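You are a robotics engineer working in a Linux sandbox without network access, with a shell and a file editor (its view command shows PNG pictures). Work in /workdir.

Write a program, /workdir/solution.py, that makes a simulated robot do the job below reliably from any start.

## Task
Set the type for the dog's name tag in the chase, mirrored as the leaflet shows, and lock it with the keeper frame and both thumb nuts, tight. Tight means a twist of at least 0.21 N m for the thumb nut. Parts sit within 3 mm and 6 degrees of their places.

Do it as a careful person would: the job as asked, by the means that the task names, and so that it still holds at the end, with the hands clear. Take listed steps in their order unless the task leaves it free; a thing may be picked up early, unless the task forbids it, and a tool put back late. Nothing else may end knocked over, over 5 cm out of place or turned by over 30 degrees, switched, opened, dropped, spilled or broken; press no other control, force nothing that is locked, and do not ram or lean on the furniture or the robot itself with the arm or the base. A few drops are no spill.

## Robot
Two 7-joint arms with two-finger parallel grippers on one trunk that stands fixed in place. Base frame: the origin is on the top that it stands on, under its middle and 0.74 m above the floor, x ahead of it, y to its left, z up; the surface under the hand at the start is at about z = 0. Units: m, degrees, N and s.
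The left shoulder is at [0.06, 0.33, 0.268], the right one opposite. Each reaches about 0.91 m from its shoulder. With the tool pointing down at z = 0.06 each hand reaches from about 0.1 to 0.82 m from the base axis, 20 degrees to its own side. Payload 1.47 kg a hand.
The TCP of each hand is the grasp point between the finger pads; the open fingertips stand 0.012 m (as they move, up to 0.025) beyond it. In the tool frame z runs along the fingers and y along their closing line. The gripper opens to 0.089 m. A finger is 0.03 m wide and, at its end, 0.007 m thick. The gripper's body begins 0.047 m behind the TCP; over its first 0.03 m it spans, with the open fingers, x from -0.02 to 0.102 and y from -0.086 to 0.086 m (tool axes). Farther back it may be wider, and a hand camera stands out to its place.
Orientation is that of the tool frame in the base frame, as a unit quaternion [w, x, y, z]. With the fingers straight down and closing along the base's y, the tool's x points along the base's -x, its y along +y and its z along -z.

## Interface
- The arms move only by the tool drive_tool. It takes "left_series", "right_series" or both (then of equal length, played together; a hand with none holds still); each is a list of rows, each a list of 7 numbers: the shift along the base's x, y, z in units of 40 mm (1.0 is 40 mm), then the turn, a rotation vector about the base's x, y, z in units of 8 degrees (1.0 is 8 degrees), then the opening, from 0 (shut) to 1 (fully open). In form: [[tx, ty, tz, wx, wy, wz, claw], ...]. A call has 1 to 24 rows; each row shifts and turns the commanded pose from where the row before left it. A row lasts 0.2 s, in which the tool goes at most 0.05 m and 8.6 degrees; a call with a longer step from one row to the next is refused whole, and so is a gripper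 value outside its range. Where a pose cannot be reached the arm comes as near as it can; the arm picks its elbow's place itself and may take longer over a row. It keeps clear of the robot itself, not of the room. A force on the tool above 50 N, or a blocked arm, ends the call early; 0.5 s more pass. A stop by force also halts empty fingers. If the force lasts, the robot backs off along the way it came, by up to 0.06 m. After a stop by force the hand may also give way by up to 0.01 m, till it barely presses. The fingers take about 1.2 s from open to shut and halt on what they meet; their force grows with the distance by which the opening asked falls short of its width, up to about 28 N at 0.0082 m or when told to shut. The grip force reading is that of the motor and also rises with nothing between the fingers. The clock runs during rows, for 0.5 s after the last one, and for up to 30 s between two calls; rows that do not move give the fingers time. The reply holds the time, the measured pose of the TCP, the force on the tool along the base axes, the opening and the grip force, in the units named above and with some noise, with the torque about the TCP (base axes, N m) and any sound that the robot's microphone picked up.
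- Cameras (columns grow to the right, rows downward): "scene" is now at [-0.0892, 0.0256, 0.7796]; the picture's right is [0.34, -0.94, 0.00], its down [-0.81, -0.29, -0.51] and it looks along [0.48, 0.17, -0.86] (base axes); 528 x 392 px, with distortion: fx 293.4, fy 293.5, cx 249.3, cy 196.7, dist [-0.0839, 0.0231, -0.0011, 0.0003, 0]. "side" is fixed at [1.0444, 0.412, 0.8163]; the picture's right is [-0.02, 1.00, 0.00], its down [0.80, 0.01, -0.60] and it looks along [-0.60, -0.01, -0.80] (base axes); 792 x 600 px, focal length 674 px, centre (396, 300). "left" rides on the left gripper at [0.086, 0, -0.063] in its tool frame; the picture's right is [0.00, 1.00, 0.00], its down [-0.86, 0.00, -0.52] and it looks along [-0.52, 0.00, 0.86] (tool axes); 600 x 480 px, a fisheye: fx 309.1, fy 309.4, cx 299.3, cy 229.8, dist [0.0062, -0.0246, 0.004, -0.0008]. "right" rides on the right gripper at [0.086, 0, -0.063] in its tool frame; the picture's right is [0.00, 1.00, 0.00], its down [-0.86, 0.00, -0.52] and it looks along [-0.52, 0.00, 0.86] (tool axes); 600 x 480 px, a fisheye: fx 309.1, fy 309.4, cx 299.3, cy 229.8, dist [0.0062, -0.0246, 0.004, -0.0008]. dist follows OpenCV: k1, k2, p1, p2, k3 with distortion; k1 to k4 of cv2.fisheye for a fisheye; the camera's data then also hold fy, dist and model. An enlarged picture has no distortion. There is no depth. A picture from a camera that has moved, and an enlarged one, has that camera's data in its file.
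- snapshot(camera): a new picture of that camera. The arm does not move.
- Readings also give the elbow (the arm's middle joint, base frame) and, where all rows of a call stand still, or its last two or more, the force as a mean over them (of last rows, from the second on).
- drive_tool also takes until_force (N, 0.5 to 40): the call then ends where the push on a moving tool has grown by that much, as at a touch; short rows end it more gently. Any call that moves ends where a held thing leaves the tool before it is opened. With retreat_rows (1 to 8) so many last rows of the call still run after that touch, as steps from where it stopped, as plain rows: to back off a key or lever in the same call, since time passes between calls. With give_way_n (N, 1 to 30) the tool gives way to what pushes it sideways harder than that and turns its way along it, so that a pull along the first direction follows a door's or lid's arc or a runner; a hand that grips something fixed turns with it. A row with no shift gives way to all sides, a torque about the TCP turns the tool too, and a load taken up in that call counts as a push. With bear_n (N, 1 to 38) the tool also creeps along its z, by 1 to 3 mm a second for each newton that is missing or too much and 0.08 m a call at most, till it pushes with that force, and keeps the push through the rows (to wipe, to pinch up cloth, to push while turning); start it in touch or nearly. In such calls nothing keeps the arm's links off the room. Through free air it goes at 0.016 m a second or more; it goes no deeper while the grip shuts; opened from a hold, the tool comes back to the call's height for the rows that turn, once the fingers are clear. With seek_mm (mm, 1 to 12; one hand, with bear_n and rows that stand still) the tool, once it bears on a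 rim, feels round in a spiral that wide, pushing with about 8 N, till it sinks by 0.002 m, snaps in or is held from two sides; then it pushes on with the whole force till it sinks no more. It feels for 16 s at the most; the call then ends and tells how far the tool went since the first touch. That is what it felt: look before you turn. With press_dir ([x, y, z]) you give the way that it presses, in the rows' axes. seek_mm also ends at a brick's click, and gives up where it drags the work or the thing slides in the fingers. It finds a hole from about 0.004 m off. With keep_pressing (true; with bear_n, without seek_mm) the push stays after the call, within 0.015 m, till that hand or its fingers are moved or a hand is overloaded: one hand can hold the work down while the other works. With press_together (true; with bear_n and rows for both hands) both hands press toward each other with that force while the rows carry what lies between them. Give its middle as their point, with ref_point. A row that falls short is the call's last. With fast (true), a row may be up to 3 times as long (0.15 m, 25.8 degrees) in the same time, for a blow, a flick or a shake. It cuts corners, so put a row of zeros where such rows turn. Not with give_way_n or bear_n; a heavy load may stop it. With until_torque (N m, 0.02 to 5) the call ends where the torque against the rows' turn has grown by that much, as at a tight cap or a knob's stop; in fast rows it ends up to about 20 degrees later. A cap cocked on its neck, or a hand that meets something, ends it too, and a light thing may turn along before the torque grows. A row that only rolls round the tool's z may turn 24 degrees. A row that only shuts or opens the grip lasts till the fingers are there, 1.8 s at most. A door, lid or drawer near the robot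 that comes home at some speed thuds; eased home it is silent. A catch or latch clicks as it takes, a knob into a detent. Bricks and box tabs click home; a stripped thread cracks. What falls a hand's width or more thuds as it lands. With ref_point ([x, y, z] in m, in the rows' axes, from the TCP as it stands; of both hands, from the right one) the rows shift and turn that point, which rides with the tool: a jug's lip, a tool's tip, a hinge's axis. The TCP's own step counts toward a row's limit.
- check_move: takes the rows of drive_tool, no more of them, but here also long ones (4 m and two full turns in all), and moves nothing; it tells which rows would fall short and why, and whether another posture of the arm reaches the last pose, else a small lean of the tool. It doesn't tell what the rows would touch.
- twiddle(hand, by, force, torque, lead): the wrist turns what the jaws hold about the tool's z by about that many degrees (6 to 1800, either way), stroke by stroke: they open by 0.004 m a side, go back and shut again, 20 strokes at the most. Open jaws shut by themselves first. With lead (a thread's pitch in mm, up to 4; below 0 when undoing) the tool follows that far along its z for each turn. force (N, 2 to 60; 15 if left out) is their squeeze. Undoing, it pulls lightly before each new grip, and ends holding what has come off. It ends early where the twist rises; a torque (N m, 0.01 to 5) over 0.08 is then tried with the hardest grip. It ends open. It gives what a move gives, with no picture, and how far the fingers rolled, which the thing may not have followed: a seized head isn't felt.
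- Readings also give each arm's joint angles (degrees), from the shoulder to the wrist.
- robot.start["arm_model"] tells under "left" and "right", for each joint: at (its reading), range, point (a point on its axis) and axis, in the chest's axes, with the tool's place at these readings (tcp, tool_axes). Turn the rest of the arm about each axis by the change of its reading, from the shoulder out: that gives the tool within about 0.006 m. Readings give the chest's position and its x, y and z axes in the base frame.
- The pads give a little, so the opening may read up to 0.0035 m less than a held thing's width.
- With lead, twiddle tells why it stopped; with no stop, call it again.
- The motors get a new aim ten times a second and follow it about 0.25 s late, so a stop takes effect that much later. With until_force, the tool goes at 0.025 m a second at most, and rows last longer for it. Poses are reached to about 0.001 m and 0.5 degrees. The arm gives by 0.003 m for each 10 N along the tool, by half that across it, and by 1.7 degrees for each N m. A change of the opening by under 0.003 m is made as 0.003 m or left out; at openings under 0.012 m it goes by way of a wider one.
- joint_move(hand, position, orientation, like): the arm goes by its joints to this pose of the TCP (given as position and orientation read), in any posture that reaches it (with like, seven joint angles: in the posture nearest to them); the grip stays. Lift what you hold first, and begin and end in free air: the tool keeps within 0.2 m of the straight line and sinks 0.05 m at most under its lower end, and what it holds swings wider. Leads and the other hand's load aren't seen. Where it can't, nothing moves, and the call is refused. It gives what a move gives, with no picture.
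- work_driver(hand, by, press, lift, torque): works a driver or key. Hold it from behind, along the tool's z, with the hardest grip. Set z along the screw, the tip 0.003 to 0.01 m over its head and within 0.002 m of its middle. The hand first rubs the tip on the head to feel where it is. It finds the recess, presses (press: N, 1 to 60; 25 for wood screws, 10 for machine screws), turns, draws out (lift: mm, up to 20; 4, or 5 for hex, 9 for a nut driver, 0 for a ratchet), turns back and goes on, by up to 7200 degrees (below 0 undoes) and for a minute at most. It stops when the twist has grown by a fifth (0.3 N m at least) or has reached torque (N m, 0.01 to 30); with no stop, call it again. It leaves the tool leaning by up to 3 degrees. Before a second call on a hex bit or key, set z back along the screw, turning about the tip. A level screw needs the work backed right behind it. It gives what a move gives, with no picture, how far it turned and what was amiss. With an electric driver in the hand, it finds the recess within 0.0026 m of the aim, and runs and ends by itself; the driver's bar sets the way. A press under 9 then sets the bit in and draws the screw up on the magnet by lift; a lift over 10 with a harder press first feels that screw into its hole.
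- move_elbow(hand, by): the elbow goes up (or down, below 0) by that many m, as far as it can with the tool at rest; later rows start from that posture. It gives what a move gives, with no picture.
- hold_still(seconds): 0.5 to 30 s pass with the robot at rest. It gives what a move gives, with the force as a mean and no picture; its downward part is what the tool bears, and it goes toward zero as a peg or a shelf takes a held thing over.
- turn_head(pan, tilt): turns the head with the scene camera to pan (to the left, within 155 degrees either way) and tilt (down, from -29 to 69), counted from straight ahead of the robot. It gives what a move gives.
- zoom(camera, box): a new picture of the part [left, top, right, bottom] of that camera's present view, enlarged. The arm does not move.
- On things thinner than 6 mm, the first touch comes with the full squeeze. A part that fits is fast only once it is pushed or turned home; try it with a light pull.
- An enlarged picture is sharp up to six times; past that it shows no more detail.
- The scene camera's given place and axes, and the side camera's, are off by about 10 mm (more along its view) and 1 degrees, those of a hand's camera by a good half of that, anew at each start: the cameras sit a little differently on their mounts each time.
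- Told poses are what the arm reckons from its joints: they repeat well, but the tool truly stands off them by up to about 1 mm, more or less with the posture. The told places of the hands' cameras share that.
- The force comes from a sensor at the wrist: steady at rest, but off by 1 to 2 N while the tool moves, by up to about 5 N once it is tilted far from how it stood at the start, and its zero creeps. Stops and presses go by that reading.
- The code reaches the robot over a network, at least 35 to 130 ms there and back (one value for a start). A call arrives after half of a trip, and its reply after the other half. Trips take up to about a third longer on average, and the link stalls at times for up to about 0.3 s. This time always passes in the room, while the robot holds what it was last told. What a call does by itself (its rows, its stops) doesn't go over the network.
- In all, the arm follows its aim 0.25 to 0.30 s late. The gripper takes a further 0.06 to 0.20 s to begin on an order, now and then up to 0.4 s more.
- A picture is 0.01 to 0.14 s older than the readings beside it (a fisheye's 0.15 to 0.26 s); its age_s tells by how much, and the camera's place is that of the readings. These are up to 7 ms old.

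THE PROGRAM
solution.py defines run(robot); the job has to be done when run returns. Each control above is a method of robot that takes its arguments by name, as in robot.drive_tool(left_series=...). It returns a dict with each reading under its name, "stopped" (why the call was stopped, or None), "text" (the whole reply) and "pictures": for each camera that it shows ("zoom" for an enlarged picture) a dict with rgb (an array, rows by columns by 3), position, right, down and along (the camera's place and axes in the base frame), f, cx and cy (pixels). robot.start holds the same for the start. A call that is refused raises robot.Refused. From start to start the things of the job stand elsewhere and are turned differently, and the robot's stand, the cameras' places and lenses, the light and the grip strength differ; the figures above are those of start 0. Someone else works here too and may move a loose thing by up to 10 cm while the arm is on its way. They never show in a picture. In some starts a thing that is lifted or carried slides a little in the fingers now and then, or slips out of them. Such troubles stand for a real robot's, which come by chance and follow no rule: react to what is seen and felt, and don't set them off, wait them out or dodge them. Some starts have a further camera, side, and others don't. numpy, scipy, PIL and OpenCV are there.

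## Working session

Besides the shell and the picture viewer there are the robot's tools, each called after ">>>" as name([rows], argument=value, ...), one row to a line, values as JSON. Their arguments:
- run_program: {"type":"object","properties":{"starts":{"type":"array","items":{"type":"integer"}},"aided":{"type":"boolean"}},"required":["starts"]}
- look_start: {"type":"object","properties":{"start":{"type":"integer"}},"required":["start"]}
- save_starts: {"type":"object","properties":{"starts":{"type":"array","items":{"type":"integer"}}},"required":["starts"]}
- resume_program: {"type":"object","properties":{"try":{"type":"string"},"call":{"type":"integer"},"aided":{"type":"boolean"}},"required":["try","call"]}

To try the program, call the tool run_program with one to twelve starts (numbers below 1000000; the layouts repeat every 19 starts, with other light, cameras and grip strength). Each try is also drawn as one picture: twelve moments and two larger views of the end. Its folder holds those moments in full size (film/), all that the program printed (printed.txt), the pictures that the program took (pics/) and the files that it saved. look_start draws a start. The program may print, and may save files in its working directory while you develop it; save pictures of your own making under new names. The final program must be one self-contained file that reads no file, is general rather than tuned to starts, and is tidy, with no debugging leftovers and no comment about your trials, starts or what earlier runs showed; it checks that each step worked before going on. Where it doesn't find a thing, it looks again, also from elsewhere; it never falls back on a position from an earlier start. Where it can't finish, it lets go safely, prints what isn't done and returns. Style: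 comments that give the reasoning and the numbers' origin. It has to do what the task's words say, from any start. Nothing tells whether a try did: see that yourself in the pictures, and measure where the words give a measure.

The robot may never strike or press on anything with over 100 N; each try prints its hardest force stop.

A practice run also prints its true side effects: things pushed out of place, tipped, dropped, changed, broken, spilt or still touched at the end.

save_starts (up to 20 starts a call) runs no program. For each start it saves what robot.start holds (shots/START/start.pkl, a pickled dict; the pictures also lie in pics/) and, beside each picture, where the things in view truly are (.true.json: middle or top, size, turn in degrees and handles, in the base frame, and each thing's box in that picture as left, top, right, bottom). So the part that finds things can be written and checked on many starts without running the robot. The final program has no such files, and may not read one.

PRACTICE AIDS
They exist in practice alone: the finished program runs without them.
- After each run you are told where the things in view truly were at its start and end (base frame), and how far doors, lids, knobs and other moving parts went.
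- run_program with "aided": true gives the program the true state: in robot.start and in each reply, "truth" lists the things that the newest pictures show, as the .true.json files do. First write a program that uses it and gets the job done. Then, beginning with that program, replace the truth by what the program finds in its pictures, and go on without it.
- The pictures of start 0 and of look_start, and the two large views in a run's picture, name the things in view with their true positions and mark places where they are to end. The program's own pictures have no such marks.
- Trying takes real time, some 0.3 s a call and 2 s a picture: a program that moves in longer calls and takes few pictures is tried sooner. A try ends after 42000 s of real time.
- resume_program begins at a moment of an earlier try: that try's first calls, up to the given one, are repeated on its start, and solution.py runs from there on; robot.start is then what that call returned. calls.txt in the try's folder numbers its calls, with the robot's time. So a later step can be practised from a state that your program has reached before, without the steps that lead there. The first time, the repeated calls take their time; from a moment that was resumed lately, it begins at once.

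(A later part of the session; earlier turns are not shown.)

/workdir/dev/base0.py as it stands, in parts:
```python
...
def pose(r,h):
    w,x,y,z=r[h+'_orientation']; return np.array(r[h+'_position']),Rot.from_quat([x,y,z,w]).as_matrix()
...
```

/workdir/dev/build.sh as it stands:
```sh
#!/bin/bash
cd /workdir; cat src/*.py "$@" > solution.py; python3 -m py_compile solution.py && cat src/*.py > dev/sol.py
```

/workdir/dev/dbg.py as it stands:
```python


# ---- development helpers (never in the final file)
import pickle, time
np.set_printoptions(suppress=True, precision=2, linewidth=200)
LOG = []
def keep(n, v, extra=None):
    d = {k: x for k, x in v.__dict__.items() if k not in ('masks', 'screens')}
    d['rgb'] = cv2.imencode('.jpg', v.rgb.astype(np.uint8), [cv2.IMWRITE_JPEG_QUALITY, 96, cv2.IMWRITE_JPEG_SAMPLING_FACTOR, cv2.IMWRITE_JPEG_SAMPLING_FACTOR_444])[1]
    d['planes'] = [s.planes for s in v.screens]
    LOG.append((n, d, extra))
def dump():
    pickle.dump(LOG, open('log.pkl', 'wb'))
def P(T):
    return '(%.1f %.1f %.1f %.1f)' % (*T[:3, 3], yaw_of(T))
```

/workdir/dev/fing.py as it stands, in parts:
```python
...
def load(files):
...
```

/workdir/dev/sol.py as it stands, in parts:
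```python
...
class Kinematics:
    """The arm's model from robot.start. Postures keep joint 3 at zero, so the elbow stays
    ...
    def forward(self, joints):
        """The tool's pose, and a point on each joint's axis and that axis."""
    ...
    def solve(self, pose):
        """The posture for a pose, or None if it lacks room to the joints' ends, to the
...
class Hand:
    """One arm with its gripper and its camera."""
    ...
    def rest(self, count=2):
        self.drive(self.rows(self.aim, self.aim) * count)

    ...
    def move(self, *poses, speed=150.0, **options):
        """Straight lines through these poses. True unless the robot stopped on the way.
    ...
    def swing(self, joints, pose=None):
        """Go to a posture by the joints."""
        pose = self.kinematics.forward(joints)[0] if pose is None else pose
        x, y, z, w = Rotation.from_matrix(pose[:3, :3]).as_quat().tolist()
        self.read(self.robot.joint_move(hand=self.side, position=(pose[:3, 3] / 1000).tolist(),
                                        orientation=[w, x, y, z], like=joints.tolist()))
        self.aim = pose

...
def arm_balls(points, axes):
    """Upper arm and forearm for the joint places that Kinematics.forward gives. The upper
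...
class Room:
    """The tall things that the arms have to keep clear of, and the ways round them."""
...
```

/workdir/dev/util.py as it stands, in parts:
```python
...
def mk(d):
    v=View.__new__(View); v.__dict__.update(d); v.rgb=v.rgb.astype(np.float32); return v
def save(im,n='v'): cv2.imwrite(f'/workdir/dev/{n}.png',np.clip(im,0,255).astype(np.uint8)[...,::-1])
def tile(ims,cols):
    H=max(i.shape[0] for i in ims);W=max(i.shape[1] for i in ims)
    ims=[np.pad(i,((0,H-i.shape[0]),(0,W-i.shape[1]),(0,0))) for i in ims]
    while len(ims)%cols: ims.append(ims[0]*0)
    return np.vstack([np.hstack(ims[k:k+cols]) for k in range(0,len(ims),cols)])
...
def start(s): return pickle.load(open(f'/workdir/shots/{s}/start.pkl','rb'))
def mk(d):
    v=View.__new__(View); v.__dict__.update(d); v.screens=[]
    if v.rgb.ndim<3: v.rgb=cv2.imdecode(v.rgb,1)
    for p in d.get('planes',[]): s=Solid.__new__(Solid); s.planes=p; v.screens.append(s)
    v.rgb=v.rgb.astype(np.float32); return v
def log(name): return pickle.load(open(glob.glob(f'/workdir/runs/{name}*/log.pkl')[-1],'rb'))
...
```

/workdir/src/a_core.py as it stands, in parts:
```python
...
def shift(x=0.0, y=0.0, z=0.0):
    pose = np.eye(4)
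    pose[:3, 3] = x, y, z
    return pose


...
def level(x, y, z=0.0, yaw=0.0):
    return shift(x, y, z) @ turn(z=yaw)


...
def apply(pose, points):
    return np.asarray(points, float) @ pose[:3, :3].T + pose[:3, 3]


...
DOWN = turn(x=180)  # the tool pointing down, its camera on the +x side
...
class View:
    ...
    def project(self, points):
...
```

>>> run_program(starts=[0,1,2,14,5])

```text
start 0: the program ran to its end; ended at 58 s after 107 calls; force stops 0; side effects: none; picture: runs/010_start0/film.png
truly, at the start (base frame, m): paw block middle [0.753, 0.35, 0.018], turned 110.0 degrees; letter m block middle [0.779, 0.409, 0.018], turned 174.0 degrees; letter a block middle [0.565, 0.561, 0.018], turned 38.0 degrees; letter p block middle [0.698, 0.575, 0.018], turned 64.0 degrees; letter l block middle [0.384, 0.133, 0.018], turned 118.0 degrees; letter e block middle [0.527, 0.322, 0.018], turned -17.0 degrees; bone block middle [0.503, 0.364, 0.018], turned 32.0 degrees; keeper frame middle [0.227, -0.079, 0.016], turned -139.0 degrees; thumb nut middle [0.517, 0.222, 0.007], turned 59.0 degrees; thumb nut middle [0.099, 0.073, 0.007], turned 13.0 degrees; leaflet middle [0.575, 0.018, 0.133], turned -138.0 degrees; letter t block middle [0.646, 0.396, 0.018], turned -133.0 degrees; frame rest middle [0.227, -0.079, 0.006], turned -139.0 degrees
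truly, at the end (base frame, m): paw block middle [0.753, 0.35, 0.018], turned 110.0 degrees; letter m block middle [0.779, 0.409, 0.018], turned 174.0 degrees; letter a block middle [0.565, 0.561, 0.018], turned 38.0 degrees; letter p block middle [0.698, 0.575, 0.018], turned 64.0 degrees; letter l block middle [0.384, 0.133, 0.018], turned 118.0 degrees; letter e block middle [0.527, 0.322, 0.018], turned -17.0 degrees; bone block middle [0.503, 0.364, 0.018], turned 32.0 degrees; keeper frame middle [0.227, -0.079, 0.016], turned -139.0 degrees; thumb nut middle [0.517, 0.222, 0.007], turned 59.0 degrees; thumb nut middle [0.099, 0.073, 0.007], turned 13.0 degrees
0.98 1.0 (372.3 272.2 22.0 -135.0) (526.0 113.0 0.0 -138.0) 18.752992153167725
54 83.1967556476593

start 1: the program ran to its end; ended at 61 s after 101 calls; force stops 0; side effects: none; picture: runs/010_start1/film.png
truly, at the start (base frame, m): paw block middle [0.343, -0.068, 0.018], turned -165.0 degrees; letter m block middle [0.046, -0.074, 0.018], turned -105.0 degrees; letter a block middle [0.193, 0.033, 0.018], turned -21.0 degrees; letter p block middle [-0.071, 0.071, 0.018], turned 97.0 degrees; letter l block middle [0.102, -0.215, 0.018], turned -108.0 degrees; letter e block middle [-0.002, 0.091, 0.018], turned -114.0 degrees; bone block middle [0.158, -0.255, 0.018], turned 29.0 degrees; keeper frame middle [0.527, -0.348, 0.016], turned -37.0 degrees; thumb nut middle [0.317, -0.126, 0.007], turned -177.0 degrees; thumb nut middle [0.427, -0.187, 0.007], turned 126.0 degrees; leaflet middle [0.532, -0.02, 0.133], turned -43.0 degrees; frame rest middle [0.527, -0.348, 0.006], turned -37.0 degrees; letter t block middle [0.099, 0.081, 0.018], turned -43.0 degrees
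truly, at the end (base frame, m): paw block middle [0.343, -0.068, 0.018], turned -165.0 degrees; letter m block middle [0.046, -0.074, 0.018], turned -105.0 degrees; letter a block middle [0.193, 0.033, 0.018], turned -21.0 degrees; letter p block middle [-0.071, 0.071, 0.018], turned 97.0 degrees; letter l block middle [0.102, -0.215, 0.018], turned -108.0 degrees; letter e block middle [-0.002, 0.091, 0.018], turned -114.0 degrees; bone block middle [0.158, -0.255, 0.018], turned 29.0 degrees; keeper frame middle [0.527, -0.348, 0.016], turned -37.0 degrees; thumb nut middle [0.317, -0.126, 0.007], turned -177.0 degrees; thumb nut middle [0.427, -0.187, 0.007], turned 126.0 degrees
1.0 1.0 (220.9 -199.5 22.0 -45.6) (454.0 -74.0 0.0 -43.6) 12.570425510406494
55 86.91640114784241

start 2: the program ran to its end; ended at 59 s after 106 calls; force stops 0; side effects: none; picture: runs/010_start2/film.png
truly, at the start (base frame, m): paw block middle [0.608, 0.45, 0.018], turned 44.0 degrees; letter m block middle [0.469, 0.378, 0.018], turned 20.0 degrees; letter a block middle [0.522, 0.549, 0.018], turned 103.0 degrees; letter p block middle [0.365, 0.155, 0.018], turned 59.0 degrees; letter l block middle [0.603, 0.275, 0.018], turned -110.0 degrees; letter e block middle [0.268, 0.402, 0.018], turned -133.0 degrees; bone block middle [0.292, 0.079, 0.018], turned 5.0 degrees; keeper frame middle [0.15, -0.037, 0.016], turned -126.0 degrees; thumb nut middle [0.422, 0.198, 0.007], turned 115.0 degrees; thumb nut middle [0.167, 0.29, 0.007], turned 58.0 degrees; leaflet middle [0.589, -0.005, 0.133], turned -124.0 degrees; letter t block middle [0.646, 0.396, 0.018], turned -133.0 degrees; frame rest middle [0.15, -0.037, 0.006], turned -126.0 degrees
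truly, at the end (base frame, m): paw block middle [0.608, 0.45, 0.018], turned 44.0 degrees; letter m block middle [0.469, 0.378, 0.018], turned 20.0 degrees; letter a block middle [0.522, 0.549, 0.018], turned 103.0 degrees; letter p block middle [0.365, 0.155, 0.018], turned 59.0 degrees; letter l block middle [0.603, 0.275, 0.018], turned -110.0 degrees; letter e block middle [0.268, 0.402, 0.018], turned -133.0 degrees; bone block middle [0.292, 0.079, 0.018], turned 5.0 degrees; keeper frame middle [0.15, -0.037, 0.016], turned -126.0 degrees; thumb nut middle [0.422, 0.198, 0.007], turned 115.0 degrees; thumb nut middle [0.167, 0.29, 0.007], turned 58.0 degrees
0.93 0.99 (366.8 251.2 22.0 -135.0) (520.0 57.0 0.0 -125.0) 19.46486473083496
53 84.61464643478394

start 14: the program ran to its end; ended at 60 s after 106 calls; force stops 0; side effects: pressed on workroom wall south with the arm or base; picture: runs/010_start14/film.png
truly, at the start (base frame, m): paw block middle [0.629, 0.009, 0.018], turned 146.0 degrees; letter m block middle [0.287, -0.213, 0.018], turned -44.0 degrees; letter a block middle [0.341, -0.154, 0.018], turned 176.0 degrees; letter p block middle [0.459, 0.01, 0.018], turned -25.0 degrees; letter l block middle [0.522, -0.119, 0.018], turned -11.0 degrees; letter e block middle [0.413, -0.081, 0.018], turned -167.0 degrees; bone block middle [0.494, 0.133, 0.018], turned 3.0 degrees; keeper frame middle [0.82, 0.032, 0.016], turned 6.0 degrees; thumb nut middle [0.545, 0.021, 0.007], turned -156.0 degrees; thumb nut middle [0.892, -0.189, 0.007], turned 109.0 degrees; leather name tag middle [0.26, 0.192, 0.002], turned 6.0 degrees; letter t block middle [0.313, 0.027, 0.018], turned 2.0 degrees; leaflet middle [0.756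, 0.246, 0.133], turned -8.0 degrees
truly, at the end (base frame, m): paw block middle [0.629, 0.009, 0.018], turned 146.0 degrees; letter m block middle [0.287, -0.213, 0.018], turned -44.0 degrees; letter a block middle [0.341, -0.154, 0.018], turned 176.0 degrees; letter p block middle [0.459, 0.01, 0.018], turned -25.0 degrees; letter l block middle [0.522, -0.119, 0.018], turned -11.0 degrees; letter e block middle [0.413, -0.081, 0.018], turned -167.0 degrees; bone block middle [0.494, 0.133, 0.018], turned 3.0 degrees; keeper frame middle [0.82, 0.032, 0.016], turned 6.0 degrees; thumb nut middle [0.545, 0.021, 0.007], turned -156.0 degrees; thumb nut middle [0.892, -0.189, 0.007], turned 109.0 degrees
1.0 1.0 (655.1 -85.3 22.0 -1.2) (780.0 137.0 0.0 -10.2) 22.970172882080078
50 81.49789381027222

start 5: the program ran to its end; ended at 54 s after 107 calls; force stops 0; side effects: none; picture: runs/010_start5/film.png
truly, at the start (base frame, m): paw block middle [0.267, 0.142, 0.018], turned -173.0 degrees; letter m block middle [0.285, -0.127, 0.018], turned 57.0 degrees; letter a block middle [0.147, -0.002, 0.018], turned 133.0 degrees; letter p block middle [0.141, 0.176, 0.018], turned 168.0 degrees; letter l block middle [0.177, -0.228, 0.018], turned 146.0 degrees; letter e block middle [0.079, -0.231, 0.018], turned -45.0 degrees; bone block middle [0.023, 0.14, 0.018], turned 49.0 degrees; keeper frame middle [0.524, -0.397, 0.016], turned -37.0 degrees; thumb nut middle [0.293, -0.346, 0.007], turned -172.0 degrees; thumb nut middle [0.413, -0.195, 0.007], turned 116.0 degrees; leaflet middle [0.518, 0.004, 0.133], turned -28.0 degrees; frame rest middle [0.524, -0.397, 0.006], turned -37.0 degrees
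truly, at the end (base frame, m): paw block middle [0.267, 0.142, 0.018], turned -173.0 degrees; letter m block middle [0.285, -0.127, 0.018], turned 57.0 degrees; letter a block middle [0.147, -0.002, 0.018], turned 133.0 degrees; letter p block middle [0.141, 0.176, 0.018], turned 168.0 degrees; letter l block middle [0.177, -0.228, 0.018], turned 146.0 degrees; letter e block middle [0.079, -0.231, 0.018], turned -45.0 degrees; bone block middle [0.023, 0.14, 0.018], turned 49.0 degrees; keeper frame middle [0.524, -0.397, 0.016], turned -37.0 degrees; thumb nut middle [0.293, -0.346, 0.007], turned -172.0 degrees; thumb nut middle [0.413, -0.195, 0.007], turned 116.0 degrees
1.0 1.0 (238.8 -210.2 22.0 -45.0) (460.0 -87.0 0.0 -27.0) 18.03732705116272
55 82.11125564575195
```

View /workdir/runs/010_start14/film.png

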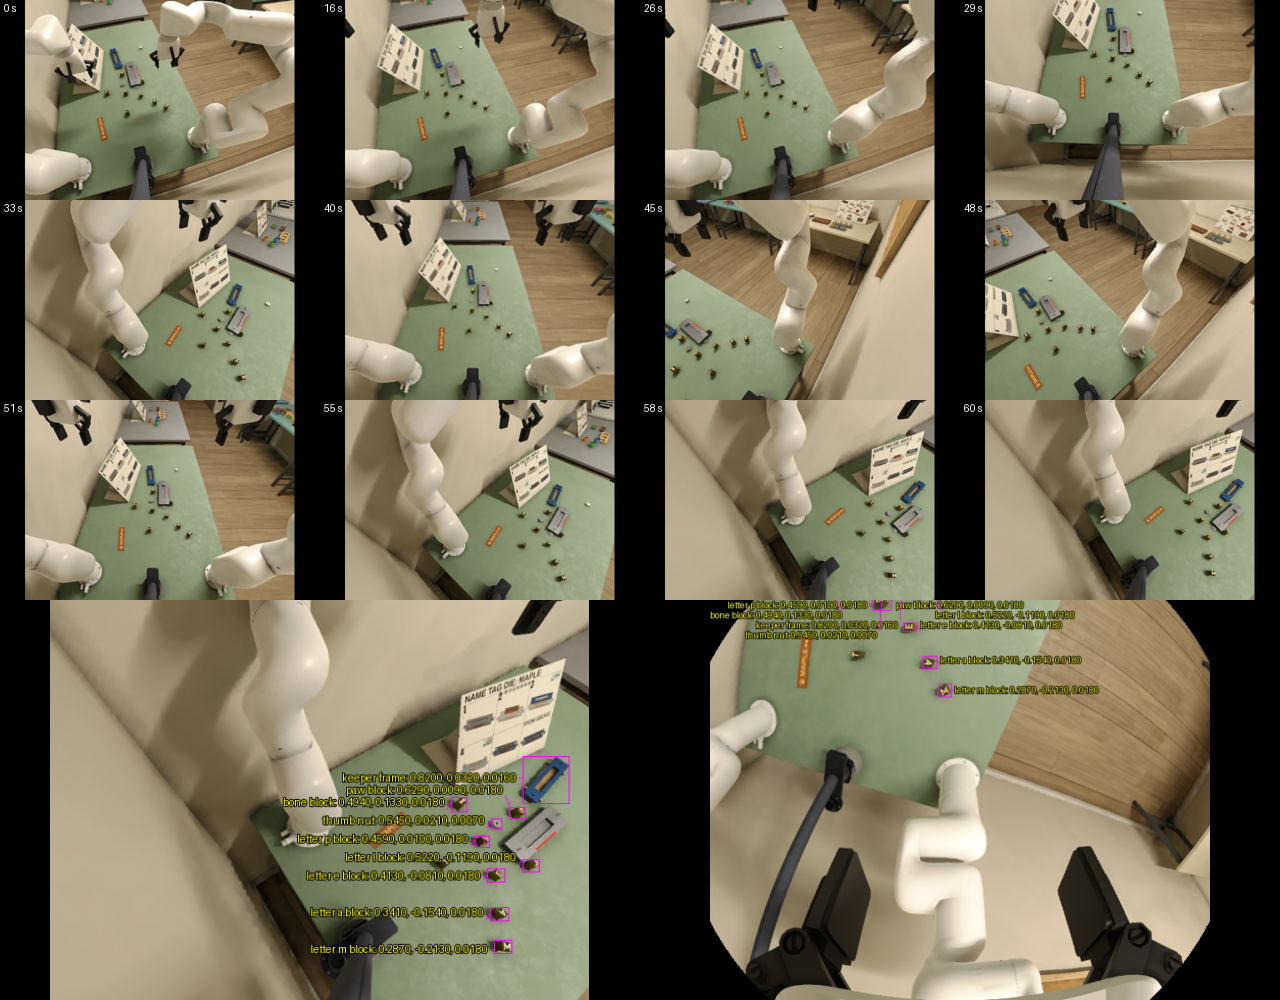

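```bash
cd /workdir/dev && head -30 ../runs/010_start14/calls.txt; ls ../runs/010_start14 ../runs/010_start14/film; cat > t.py <<'EOF'
from util import *
for s in range(19):
    st=start(s); out=''
    for side in('left','right'):
        q=np.array(st[side+'_joint angles']); K=Kinematics(st,side); T,Pp,A=K.forward(q); B=arm_balls(Pp,A)
        out+=f' {side} {q.round(0)} ymax {(abs(B[:,1])+B[:,3]).max():.0f} xmin {(B[:,0]-B[:,3]).min():.0f}'
    print(s,out)
EOF
python3 t.py
```

```text
1 0.1 s snapshot
2 0.2 s snapshot
3 2.3 s drive_tool
4 4.5 s drive_tool
5 8.4 s joint_move
6 9.3 s drive_tool
7 10.5 s drive_tool
8 10.6 s zoom
9 10.8 s zoom
10 13.0 s drive_tool
11 13.1 s zoom
12 15.6 s drive_tool
13 19.1 s joint_move
14 19.9 s drive_tool
15 21.2 s drive_tool
16 21.3 s zoom
17 21.5 s zoom
18 23.9 s drive_tool
19 24.0 s zoom
20 26.3 s drive_tool
21 27.6 s turn_head
22 27.7 s snapshot
23 27.8 s zoom
24 29.1 s turn_head
25 29.2 s snapshot
26 29.4 s zoom
27 31.0 s turn_head
28 31.0 s snapshot
29 31.2 s zoom
30 33.2 s turn_head
../runs/010_start14:
calls.txt
film
film.png
log.pkl
pics
printed.txt
solution.py

../runs/010_start14/film:
00_0s.png
01_16s.png
02_26s.png
03_29s.png
04_33s.png
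05_40s.png
06_45s.png
07_48s.png
08_51s.png
09_55s.png
10_58s.png
11_60s.png
0  left [-67. -20.  41. 127.  14.  69. 147.] ymax 504 xmin -58 right [  42.   18.    4.   87.   -1.   75. -133.] ymax 383 xmin -39
1  left [  33.   16.   12.   97.   -3.   68. -134.] ymax 383 xmin -30 right [-61. -23.  30. 119.  11.  81. 145.] ymax 520 xmin -73
2  left [-49. -34.  30. 134.  16.  77. 152.] ymax 449 xmin -114 right [  43.   19.    4.   85.   -1.   76. -133.] ymax 383 xmin -40
3  left [-47. -31.  29. 123.  15.  84. 158.] ymax 434 xmin -106 right [  30.   10.   12.   92.   -2.   78. -138.] ymax 392 xmin -27
4  left [  30.  -20.    3.  115.    1.   84. -147.] ymax 474 xmin -70 right [ -74.   49.   96.  110.  -49.   81. -145.] ymax 620 xmin 7
5  left [  27.    6.   12.   94.   -1.   80. -141.] ymax 406 xmin -24 right [-72. -23.  42. 120.  16.  78. 145.] ymax 500 xmin -57
6  left [  44.  -13.   -5.  110.   -1.   83. -141.] ymax 452 xmin -64 right [  64.  -31.  -39.  133.  -20.   74. -145.] ymax 537 xmin -88
7  left [-52. -16.  23. 113.   6.  81. 149.] ymax 548 xmin -59 right [  45.    4.    4.   99.   -0.   77. -131.] ymax 384 xmin -41
8  left [  33.   11.    9.   98.   -2.   71. -138.] ymax 383 xmin -30 right [-58. -24.  31. 128.  13.  73. 147.] ymax 504 xmin -77
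9  left [-57. -21.  30. 113.  10.  85. 151.] ymax 501 xmin -70 right [  39.   16.    6.   90.   -2.   74. -135.] ymax 383 xmin -36
10  left [  10.   13.   23.   80.   -5.   87. -147.] ymax 419 xmin -5 right [  95.  -58.  -69.  114.  -52.   93. -144.] ymax 667 xmin -61
11  left [  37.   -8.    4.  112.    0.   76. -139.] ymax 435 xmin -50 right [-101.  -20.   38.  122.   12.   74.  112.] ymax 658 xmin -27
12  left [  38.   -7.    4.  114.    0.   73. -139.] ymax 432 xmin -49 right [-62. -12.  43. 112.   9.  77. 158.] ymax 486 xmin -42
13  left [  36.  -12.    2.  115.    0.   77. -142.] ymax 449 xmin -57 right [  62.  -41.  -36.  128.  -22.   88. -145.] ymax 576 xmin -98
14  left [  23.  -18.   -2.  126.   -1.   72. -159.] ymax 472 xmin -60 right [  76.  -39.  -47.  131.  -28.   79. -138.] ymax 561 xmin -81
15  left [  44.   -6.   -2.  113.   -0.   73. -138.] ymax 426 xmin -52 right [  64.  -35.  -37.  127.  -20.   83. -145.] ymax 552 xmin -91
16  left [  34.   -9.    6.  111.    1.   78. -140.] ymax 440 xmin -50 right [  90.  -61.  -66.  113.  -54.   98. -149.] ymax 685 xmin -61
17  left [  34.   12.    8.   82.   -2.   87. -138.] ymax 383 xmin -31 right [-58. -47.  27. 144.  19.  81. 138.] ymax 457 xmin -137
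18  left [  29.   12.   14.   86.   -3.   82. -137.] ymax 386 xmin -26 right [-53. -33.  22. 128.  12.  83. 144.] ymax 498 xmin -110
```

```bash
cd /workdir/dev && cat > t.py <<'EOF'
from util import *
st=start(14); K=Kinematics(st,'left'); q0=np.array(st['left_joint angles']); T=K.forward(q0)[0]
def ext(q):
    T,Pp,A=K.forward(q); B=arm_balls(Pp,A); return (B[:,1]+B[:,3]).max().round(),(B[:,0]-B[:,3]).min().round()
q1=K.solve(shift(z=400-T[2,3])@T); print(q0,ext(q0),q1,ext(q1))
for a,r,z in((20,270,600),(20,350,550),(30,350,550),(20,400,500),(10,400,500),(30,400,500),(30,420,520)):
    q=K.solve(level(60,330,0,-a)@shift(r,0,z)@DOWN); print(a,r,z,q,None if q is None else ext(q))
ims=[]
CH={0:(362,250,-135),1:(250,-203,-45),5:(250,-203,-45),14:(617,-68,0)}
for s in CH:
    for n,d,e in log(f'010_start{s}/'):
        if n not in('wholeleft','wholeright') or (n=='wholeleft')!=(s in(1,5)) or s==5: continue
        v=mk(d); im=v.rgb.astype(np.uint8).copy(); C=level(*CH[s][:2],0,CH[s][2]); ims.append((v,im,C))
    n,d,e=log(f'010_start{s}/')[0]; v=mk(d); ims.append((v,v.rgb.astype(np.uint8).copy(),C if s!=5 else level(250,-203,0,-45)))
for v,im,C in ims:
    def ln(a,b,c):
        p=apply(C,np.linspace(a,b,60)); loc=(p-v.pose[:3,3])@v.pose[:3,:3]; p=p[loc[:,2]>0.55*np.linalg.norm(loc,axis=1)]
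        if len(p)>1: cv2.polylines(im,[((v.project(p)+.5)).astype(np.int32)],False,c,1)
    ln((-900,525,0),(800,525,0),(255,0,0)); ln((-900,-335,0),(800,-335,0),(255,0,0)); ln((-690,-335,0),(-690,525,0),(255,0,0))
save(tile([i[1] for i in ims],3))
EOF
python3 t.py
```

```text
[  22.9  -17.7   -1.8  125.7   -0.6   72.  -158.6] (np.float64(472.0), np.float64(-60.0)) [  20.85  -16.07    0.    105.21   -0.03   90.87 -159.12] (np.float64(467.0), np.float64(-55.0))
20 270 600 [ 20.02 -13.35   0.    62.9   -0.01 130.46   0.04] (np.float64(462.0), np.float64(-56.0))
20 350 550 [ 20.01  -8.32   0.    69.88  -0.01 118.44   0.03] (np.float64(453.0), np.float64(-36.0))
30 350 550 [ 30.02  -8.31   0.    69.88  -0.01 118.44   0.03] (np.float64(446.0), np.float64(-45.0))
20 400 500 [ 20.01  -5.67   0.    77.25  -0.01 108.43   0.03] (np.float64(448.0), np.float64(-30.0))
10 400 500 [ 10.01  -5.67   0.    77.25  -0.01 108.42   0.02] (np.float64(456.0), np.float64(-19.0))
30 400 500 [ 30.01  -5.66   0.    77.24  -0.01 108.43   0.03] (np.float64(439.0), np.float64(-39.0))
30 420 520 [ 30.01   1.55   0.    65.02  -0.01 113.43   0.03] (np.float64(420.0), np.float64(-27.0))Traceback (most recent call last):
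  File "/workdir/dev/t.py", line 11, in <module>
    for n,d,e in log(f'010_start{s}/'):
                 ~~~^^^^^^^^^^^^^^^^^^
  File "/workdir/dev/util.py", line 27, in log
    def log(name): return pickle.load(open(glob.glob(f'/workdir/runs/{name}*/log.pkl')[-1],'rb'))
                                           ~~~~~~~~~~~~~~~~~~~~~~~~~~~~~~~~~~~~~~~~~~~^^^^
IndexError: list index out of range
```

View /workdir/dev/v.png

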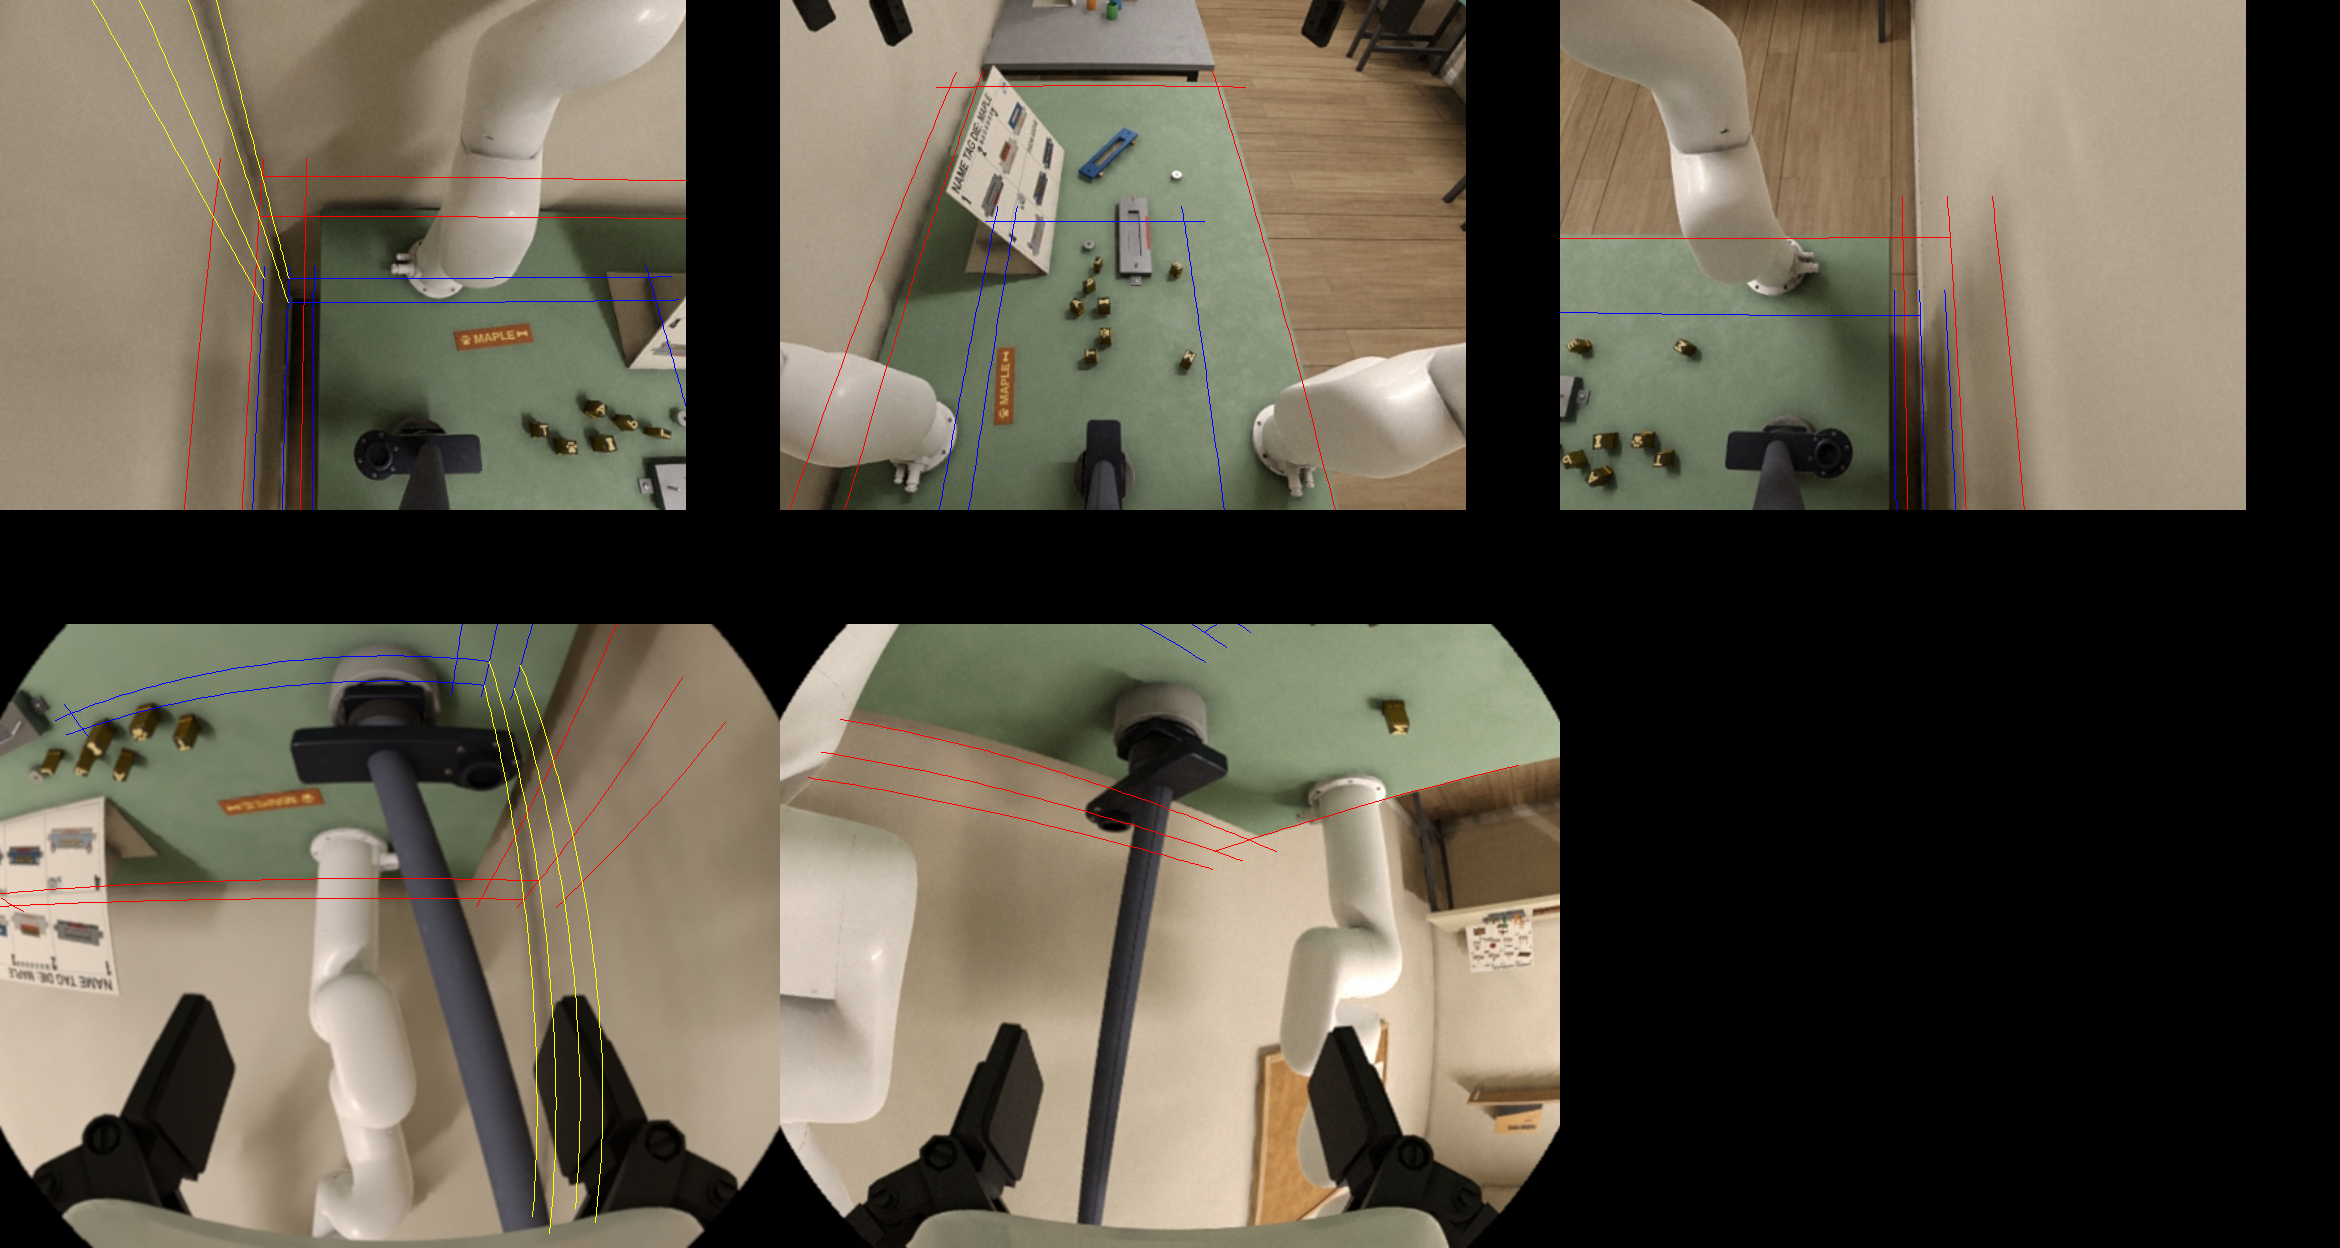

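```bash
cd /workdir/dev && sed -i "s#runs/{name}\*/log.pkl#runs/{name}/log.pkl#" util.py && sed -i "s#{s}/'#{s}'#g" t.py && python3 t.py >/dev/null; cat > r4.py <<'EOF'
def run(robot):
    H=[Hand(robot,s) for s in('left','right')]; room=Room(H)
    h=H[0]
    print(h.joints, robot.start['left_elbow'])
    for z in (310,340,370,400):
        h.move(shift(z=z-h.pose[2,3])@h.pose); r=robot.hold_still(seconds=0.5); print(h.joints,r['left_elbow'],h.stopped,h.pose[:3,3],h.force)
    print(r['text'])
EOF
cd ..; dev/build.sh dev/dbg.py dev/r4.py
```

```text
(no output)
```

>>> run_program(starts=[14])

```text
start 14: the program ran to its end; ended at 11 s after 10 calls; force stops 0; side effects: none; picture: runs/011_start14/film.png
truly, at the start (base frame, m): paw block middle [0.629, 0.009, 0.018], turned 146.0 degrees; letter m block middle [0.287, -0.213, 0.018], turned -44.0 degrees; letter a block middle [0.341, -0.154, 0.018], turned 176.0 degrees; letter p block middle [0.459, 0.01, 0.018], turned -25.0 degrees; letter l block middle [0.522, -0.119, 0.018], turned -11.0 degrees; letter e block middle [0.413, -0.081, 0.018], turned -167.0 degrees; bone block middle [0.494, 0.133, 0.018], turned 3.0 degrees; keeper frame middle [0.82, 0.032, 0.016], turned 6.0 degrees; thumb nut middle [0.545, 0.021, 0.007], turned -156.0 degrees; thumb nut middle [0.892, -0.189, 0.007], turned 109.0 degrees; leather name tag middle [0.26, 0.192, 0.002], turned 6.0 degrees; letter t block middle [0.313, 0.027, 0.018], turned 2.0 degrees; leaflet middle [0.756, 0.246, 0.133], turned -8.0 degrees
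truly, at the end (base frame, m): paw block middle [0.629, 0.009, 0.018], turned 146.0 degrees; letter m block middle [0.287, -0.213, 0.018], turned -44.0 degrees; letter a block middle [0.341, -0.154, 0.018], turned 176.0 degrees; letter p block middle [0.459, 0.01, 0.018], turned -25.0 degrees; letter l block middle [0.522, -0.119, 0.018], turned -11.0 degrees; letter e block middle [0.413, -0.081, 0.018], turned -167.0 degrees; bone block middle [0.494, 0.133, 0.018], turned 3.0 degrees; keeper frame middle [0.82, 0.032, 0.016], turned 6.0 degrees; thumb nut middle [0.545, 0.021, 0.007], turned -156.0 degrees; thumb nut middle [0.892, -0.189, 0.007], turned 109.0 degrees; letter t block middle [0.313, 0.027, 0.018], turned 2.0 degrees; leather name tag middle [0.26, 0.192, 0.002], turned 6.0 degrees
[  22.9  -17.7   -1.8  125.7   -0.6   72.  -158.6] [0.025, 0.3471, 0.5631]
[  23.   -18.    -1.8  121.7   -0.6   76.3 -158.6] [0.023, 0.3469, 0.563] None [420.9 192.3 309.9] [-0.32  0.07  0.32]
[  23.   -17.9   -1.8  116.8   -0.6   81.1 -158.6] [0.0241, 0.3469, 0.5629] None [420.9 192.3 339.8] [-0.14  0.12  0.16]
[  23.1  -17.3   -1.9  111.3   -0.6   86.  -158.6] [0.0259, 0.346, 0.5631] None [420.6 192.5 369.8] [0.03 0.12 0.1 ]
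[  23.2  -16.2   -1.9  105.3   -0.5   90.9 -158.6] [0.0322, 0.344, 0.5641] None [420.5 192.5 400.1] [-0.07  0.21  0.1 ]
time_s: 10.9
left_position: [0.4205, 0.1925, 0.4]
left_orientation: [0.0, 0.0, 1.0, 0.0]
left_ft_force: [-0.2, 0.1, -0.1]
left_mean force: [0.02, 0.16, -0.05]
left_torque: [0.0, -0.03, 0.0]
left_grip_width: 0.0888
left_grip_force: 0.1
left_joint angles: [23.2, -16.2, -1.9, 105.3, -0.5, 90.9, -158.6]
left_elbow: [0.0322, 0.344, 0.5641]
right_position: [0.4005, -0.2317, 0.273]
right_orientation: [0.0, 0.0, 1.0, 0.0]
right_ft_force: [0.0, -0.1, 0.1]
right_mean force: [0.12, -0.09, 0.11]
right_torque: [0.01, 0.0, 0.0]
right_grip_width: 0.0888
right_grip_force: 0.0
right_joint angles: [76.2, -38.7, -47.1, 131.3, -27.8, 78.8, -137.9]
right_elbow: [0.0601, -0.4899, 0.5192]
chest position: [0.0001, 0.0001, 0.268]
chest axes: [[1.0, 0.0, 0.0], [0.0, 1.0, 0.0], [0.0, 0.0, 1.0]]
head pan, tilt: [-16.6, 57.5]
```

View /workdir/dev/v.png

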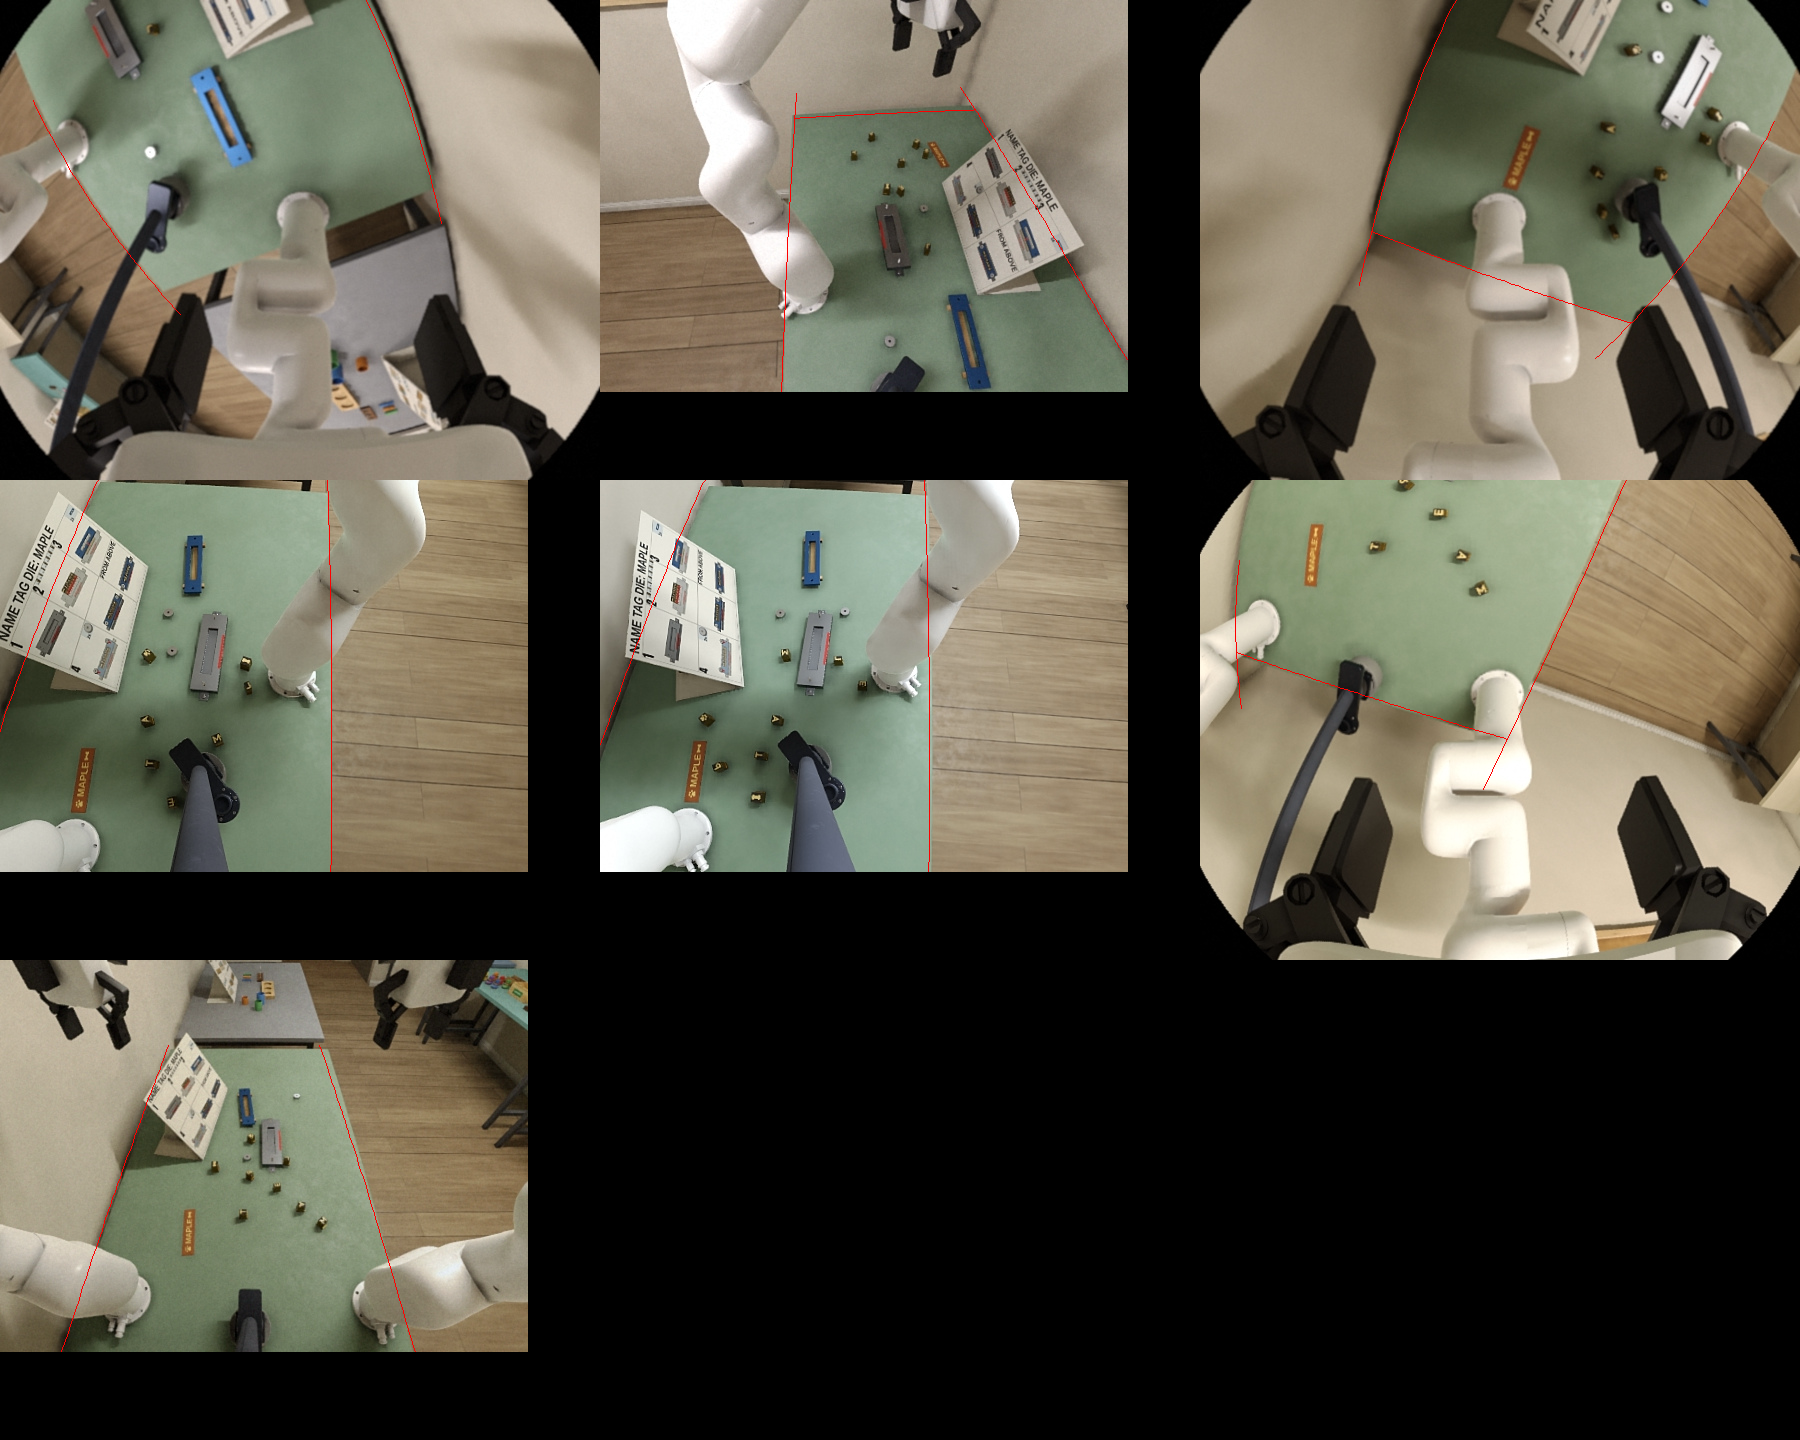

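```bash
cd /workdir/dev; cat > r4.py <<'EOF'
def run(robot):
    H=[Hand(robot,s) for s in('left','right')]; room=Room(H)
    for h in H:
        h.move(shift(z=400-h.pose[2,3])@h.pose)
    for h in H:
        print(h.joints); h.swing(room.parked[h]); h.rest(1); r=robot.hold_still(seconds=0.5); print(h.joints,room.parked[h],r[h.side+'_elbow'],h.stopped,h.pose[:3,3],h.force)
EOF
cd ..; dev/build.sh dev/dbg.py dev/r4.py
```

```text
(no output)
```

>>> run_program(starts=[14])

```text
start 14: the program ran to its end; ended at 16 s after 10 calls; force stops 0; side effects: none; picture: runs/012_start14/film.png
truly, at the start (base frame, m): paw block middle [0.629, 0.009, 0.018], turned 146.0 degrees; letter m block middle [0.287, -0.213, 0.018], turned -44.0 degrees; letter a block middle [0.341, -0.154, 0.018], turned 176.0 degrees; letter p block middle [0.459, 0.01, 0.018], turned -25.0 degrees; letter l block middle [0.522, -0.119, 0.018], turned -11.0 degrees; letter e block middle [0.413, -0.081, 0.018], turned -167.0 degrees; bone block middle [0.494, 0.133, 0.018], turned 3.0 degrees; keeper frame middle [0.82, 0.032, 0.016], turned 6.0 degrees; thumb nut middle [0.545, 0.021, 0.007], turned -156.0 degrees; thumb nut middle [0.892, -0.189, 0.007], turned 109.0 degrees; leather name tag middle [0.26, 0.192, 0.002], turned 6.0 degrees; letter t block middle [0.313, 0.027, 0.018], turned 2.0 degrees; leaflet middle [0.756, 0.246, 0.133], turned -8.0 degrees
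truly, at the end (base frame, m): paw block middle [0.629, 0.009, 0.018], turned 146.0 degrees; letter m block middle [0.287, -0.213, 0.018], turned -44.0 degrees; letter a block middle [0.341, -0.154, 0.018], turned 176.0 degrees; letter p block middle [0.459, 0.01, 0.018], turned -25.0 degrees; letter l block middle [0.522, -0.119, 0.018], turned -11.0 degrees; letter e block middle [0.413, -0.081, 0.018], turned -167.0 degrees; bone block middle [0.494, 0.133, 0.018], turned 3.0 degrees; keeper frame middle [0.82, 0.032, 0.016], turned 6.0 degrees; thumb nut middle [0.545, 0.021, 0.007], turned -156.0 degrees; thumb nut middle [0.892, -0.189, 0.007], turned 109.0 degrees
[  23.2  -16.2   -1.9  105.3   -0.5   90.8 -158.6]
[ 17.9 -13.1   1.4  62.7   0.4 130.6  -0.6] [ 19.99 -13.33   0.    62.88  -0.01 130.46   0.01] [0.0448, 0.334, 0.5651] None [313.7 237.7 599.3] [0.   0.   0.11]
[  78.7  -34.5  -41.5  109.2  -22.2   97.3 -140.5]
[ 20.3 -13.5  -0.1  63.1  -0.2 130.3  -0.2] [ 20.   -13.35   0.    62.91   0.01 130.43  -0.01] [0.0439, -0.3361, 0.565] None [ 313.7 -237.9  599.3] [ 0.08 -0.11  0.23]
```

```bash
cd /workdir/dev; python3 - <<'EOF'
import json,glob,numpy as np
last=None
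for f in sorted(glob.glob('../runs/010_start14/pics/*scene*.json')):
    j=json.load(open(f)); 
    if 'along' in j:
        a=j['along']; print(f[-14:],round(np.degrees(np.arctan2(a[1],a[0]))),round(np.degrees(np.arcsin(-a[2]))),end='; ')
EOF
cat > r4.py <<'EOF'
def run(robot):
    for pan,tilt in((0,69),(0,50),(40,69),(40,50),(-40,69),(-40,50)):
        r=robot.turn_head(pan=pan,tilt=tilt); print(r['head pan, tilt'],r['stopped'])
EOF
cd ..; dev/build.sh dev/dbg.py dev/r4.py
```

```text
000_scene.json -17 58; 026_scene.json 0 50; 029_scene.json 0 69; 032_scene.json -40 50; 035_scene.json 40 50; 038_scene.json 0 50; 071_scene.json -59 50; 073_scene.json -59 51; 076_scene.json -40 50; 083_scene.json -40 69; 086_scene.json 0 50; 095_scene.json 0 69; 099_scene.json 40 50; 105_scene.json 40 69; 108_scene.json 56 60; 110_scene.json 56 60; 
```

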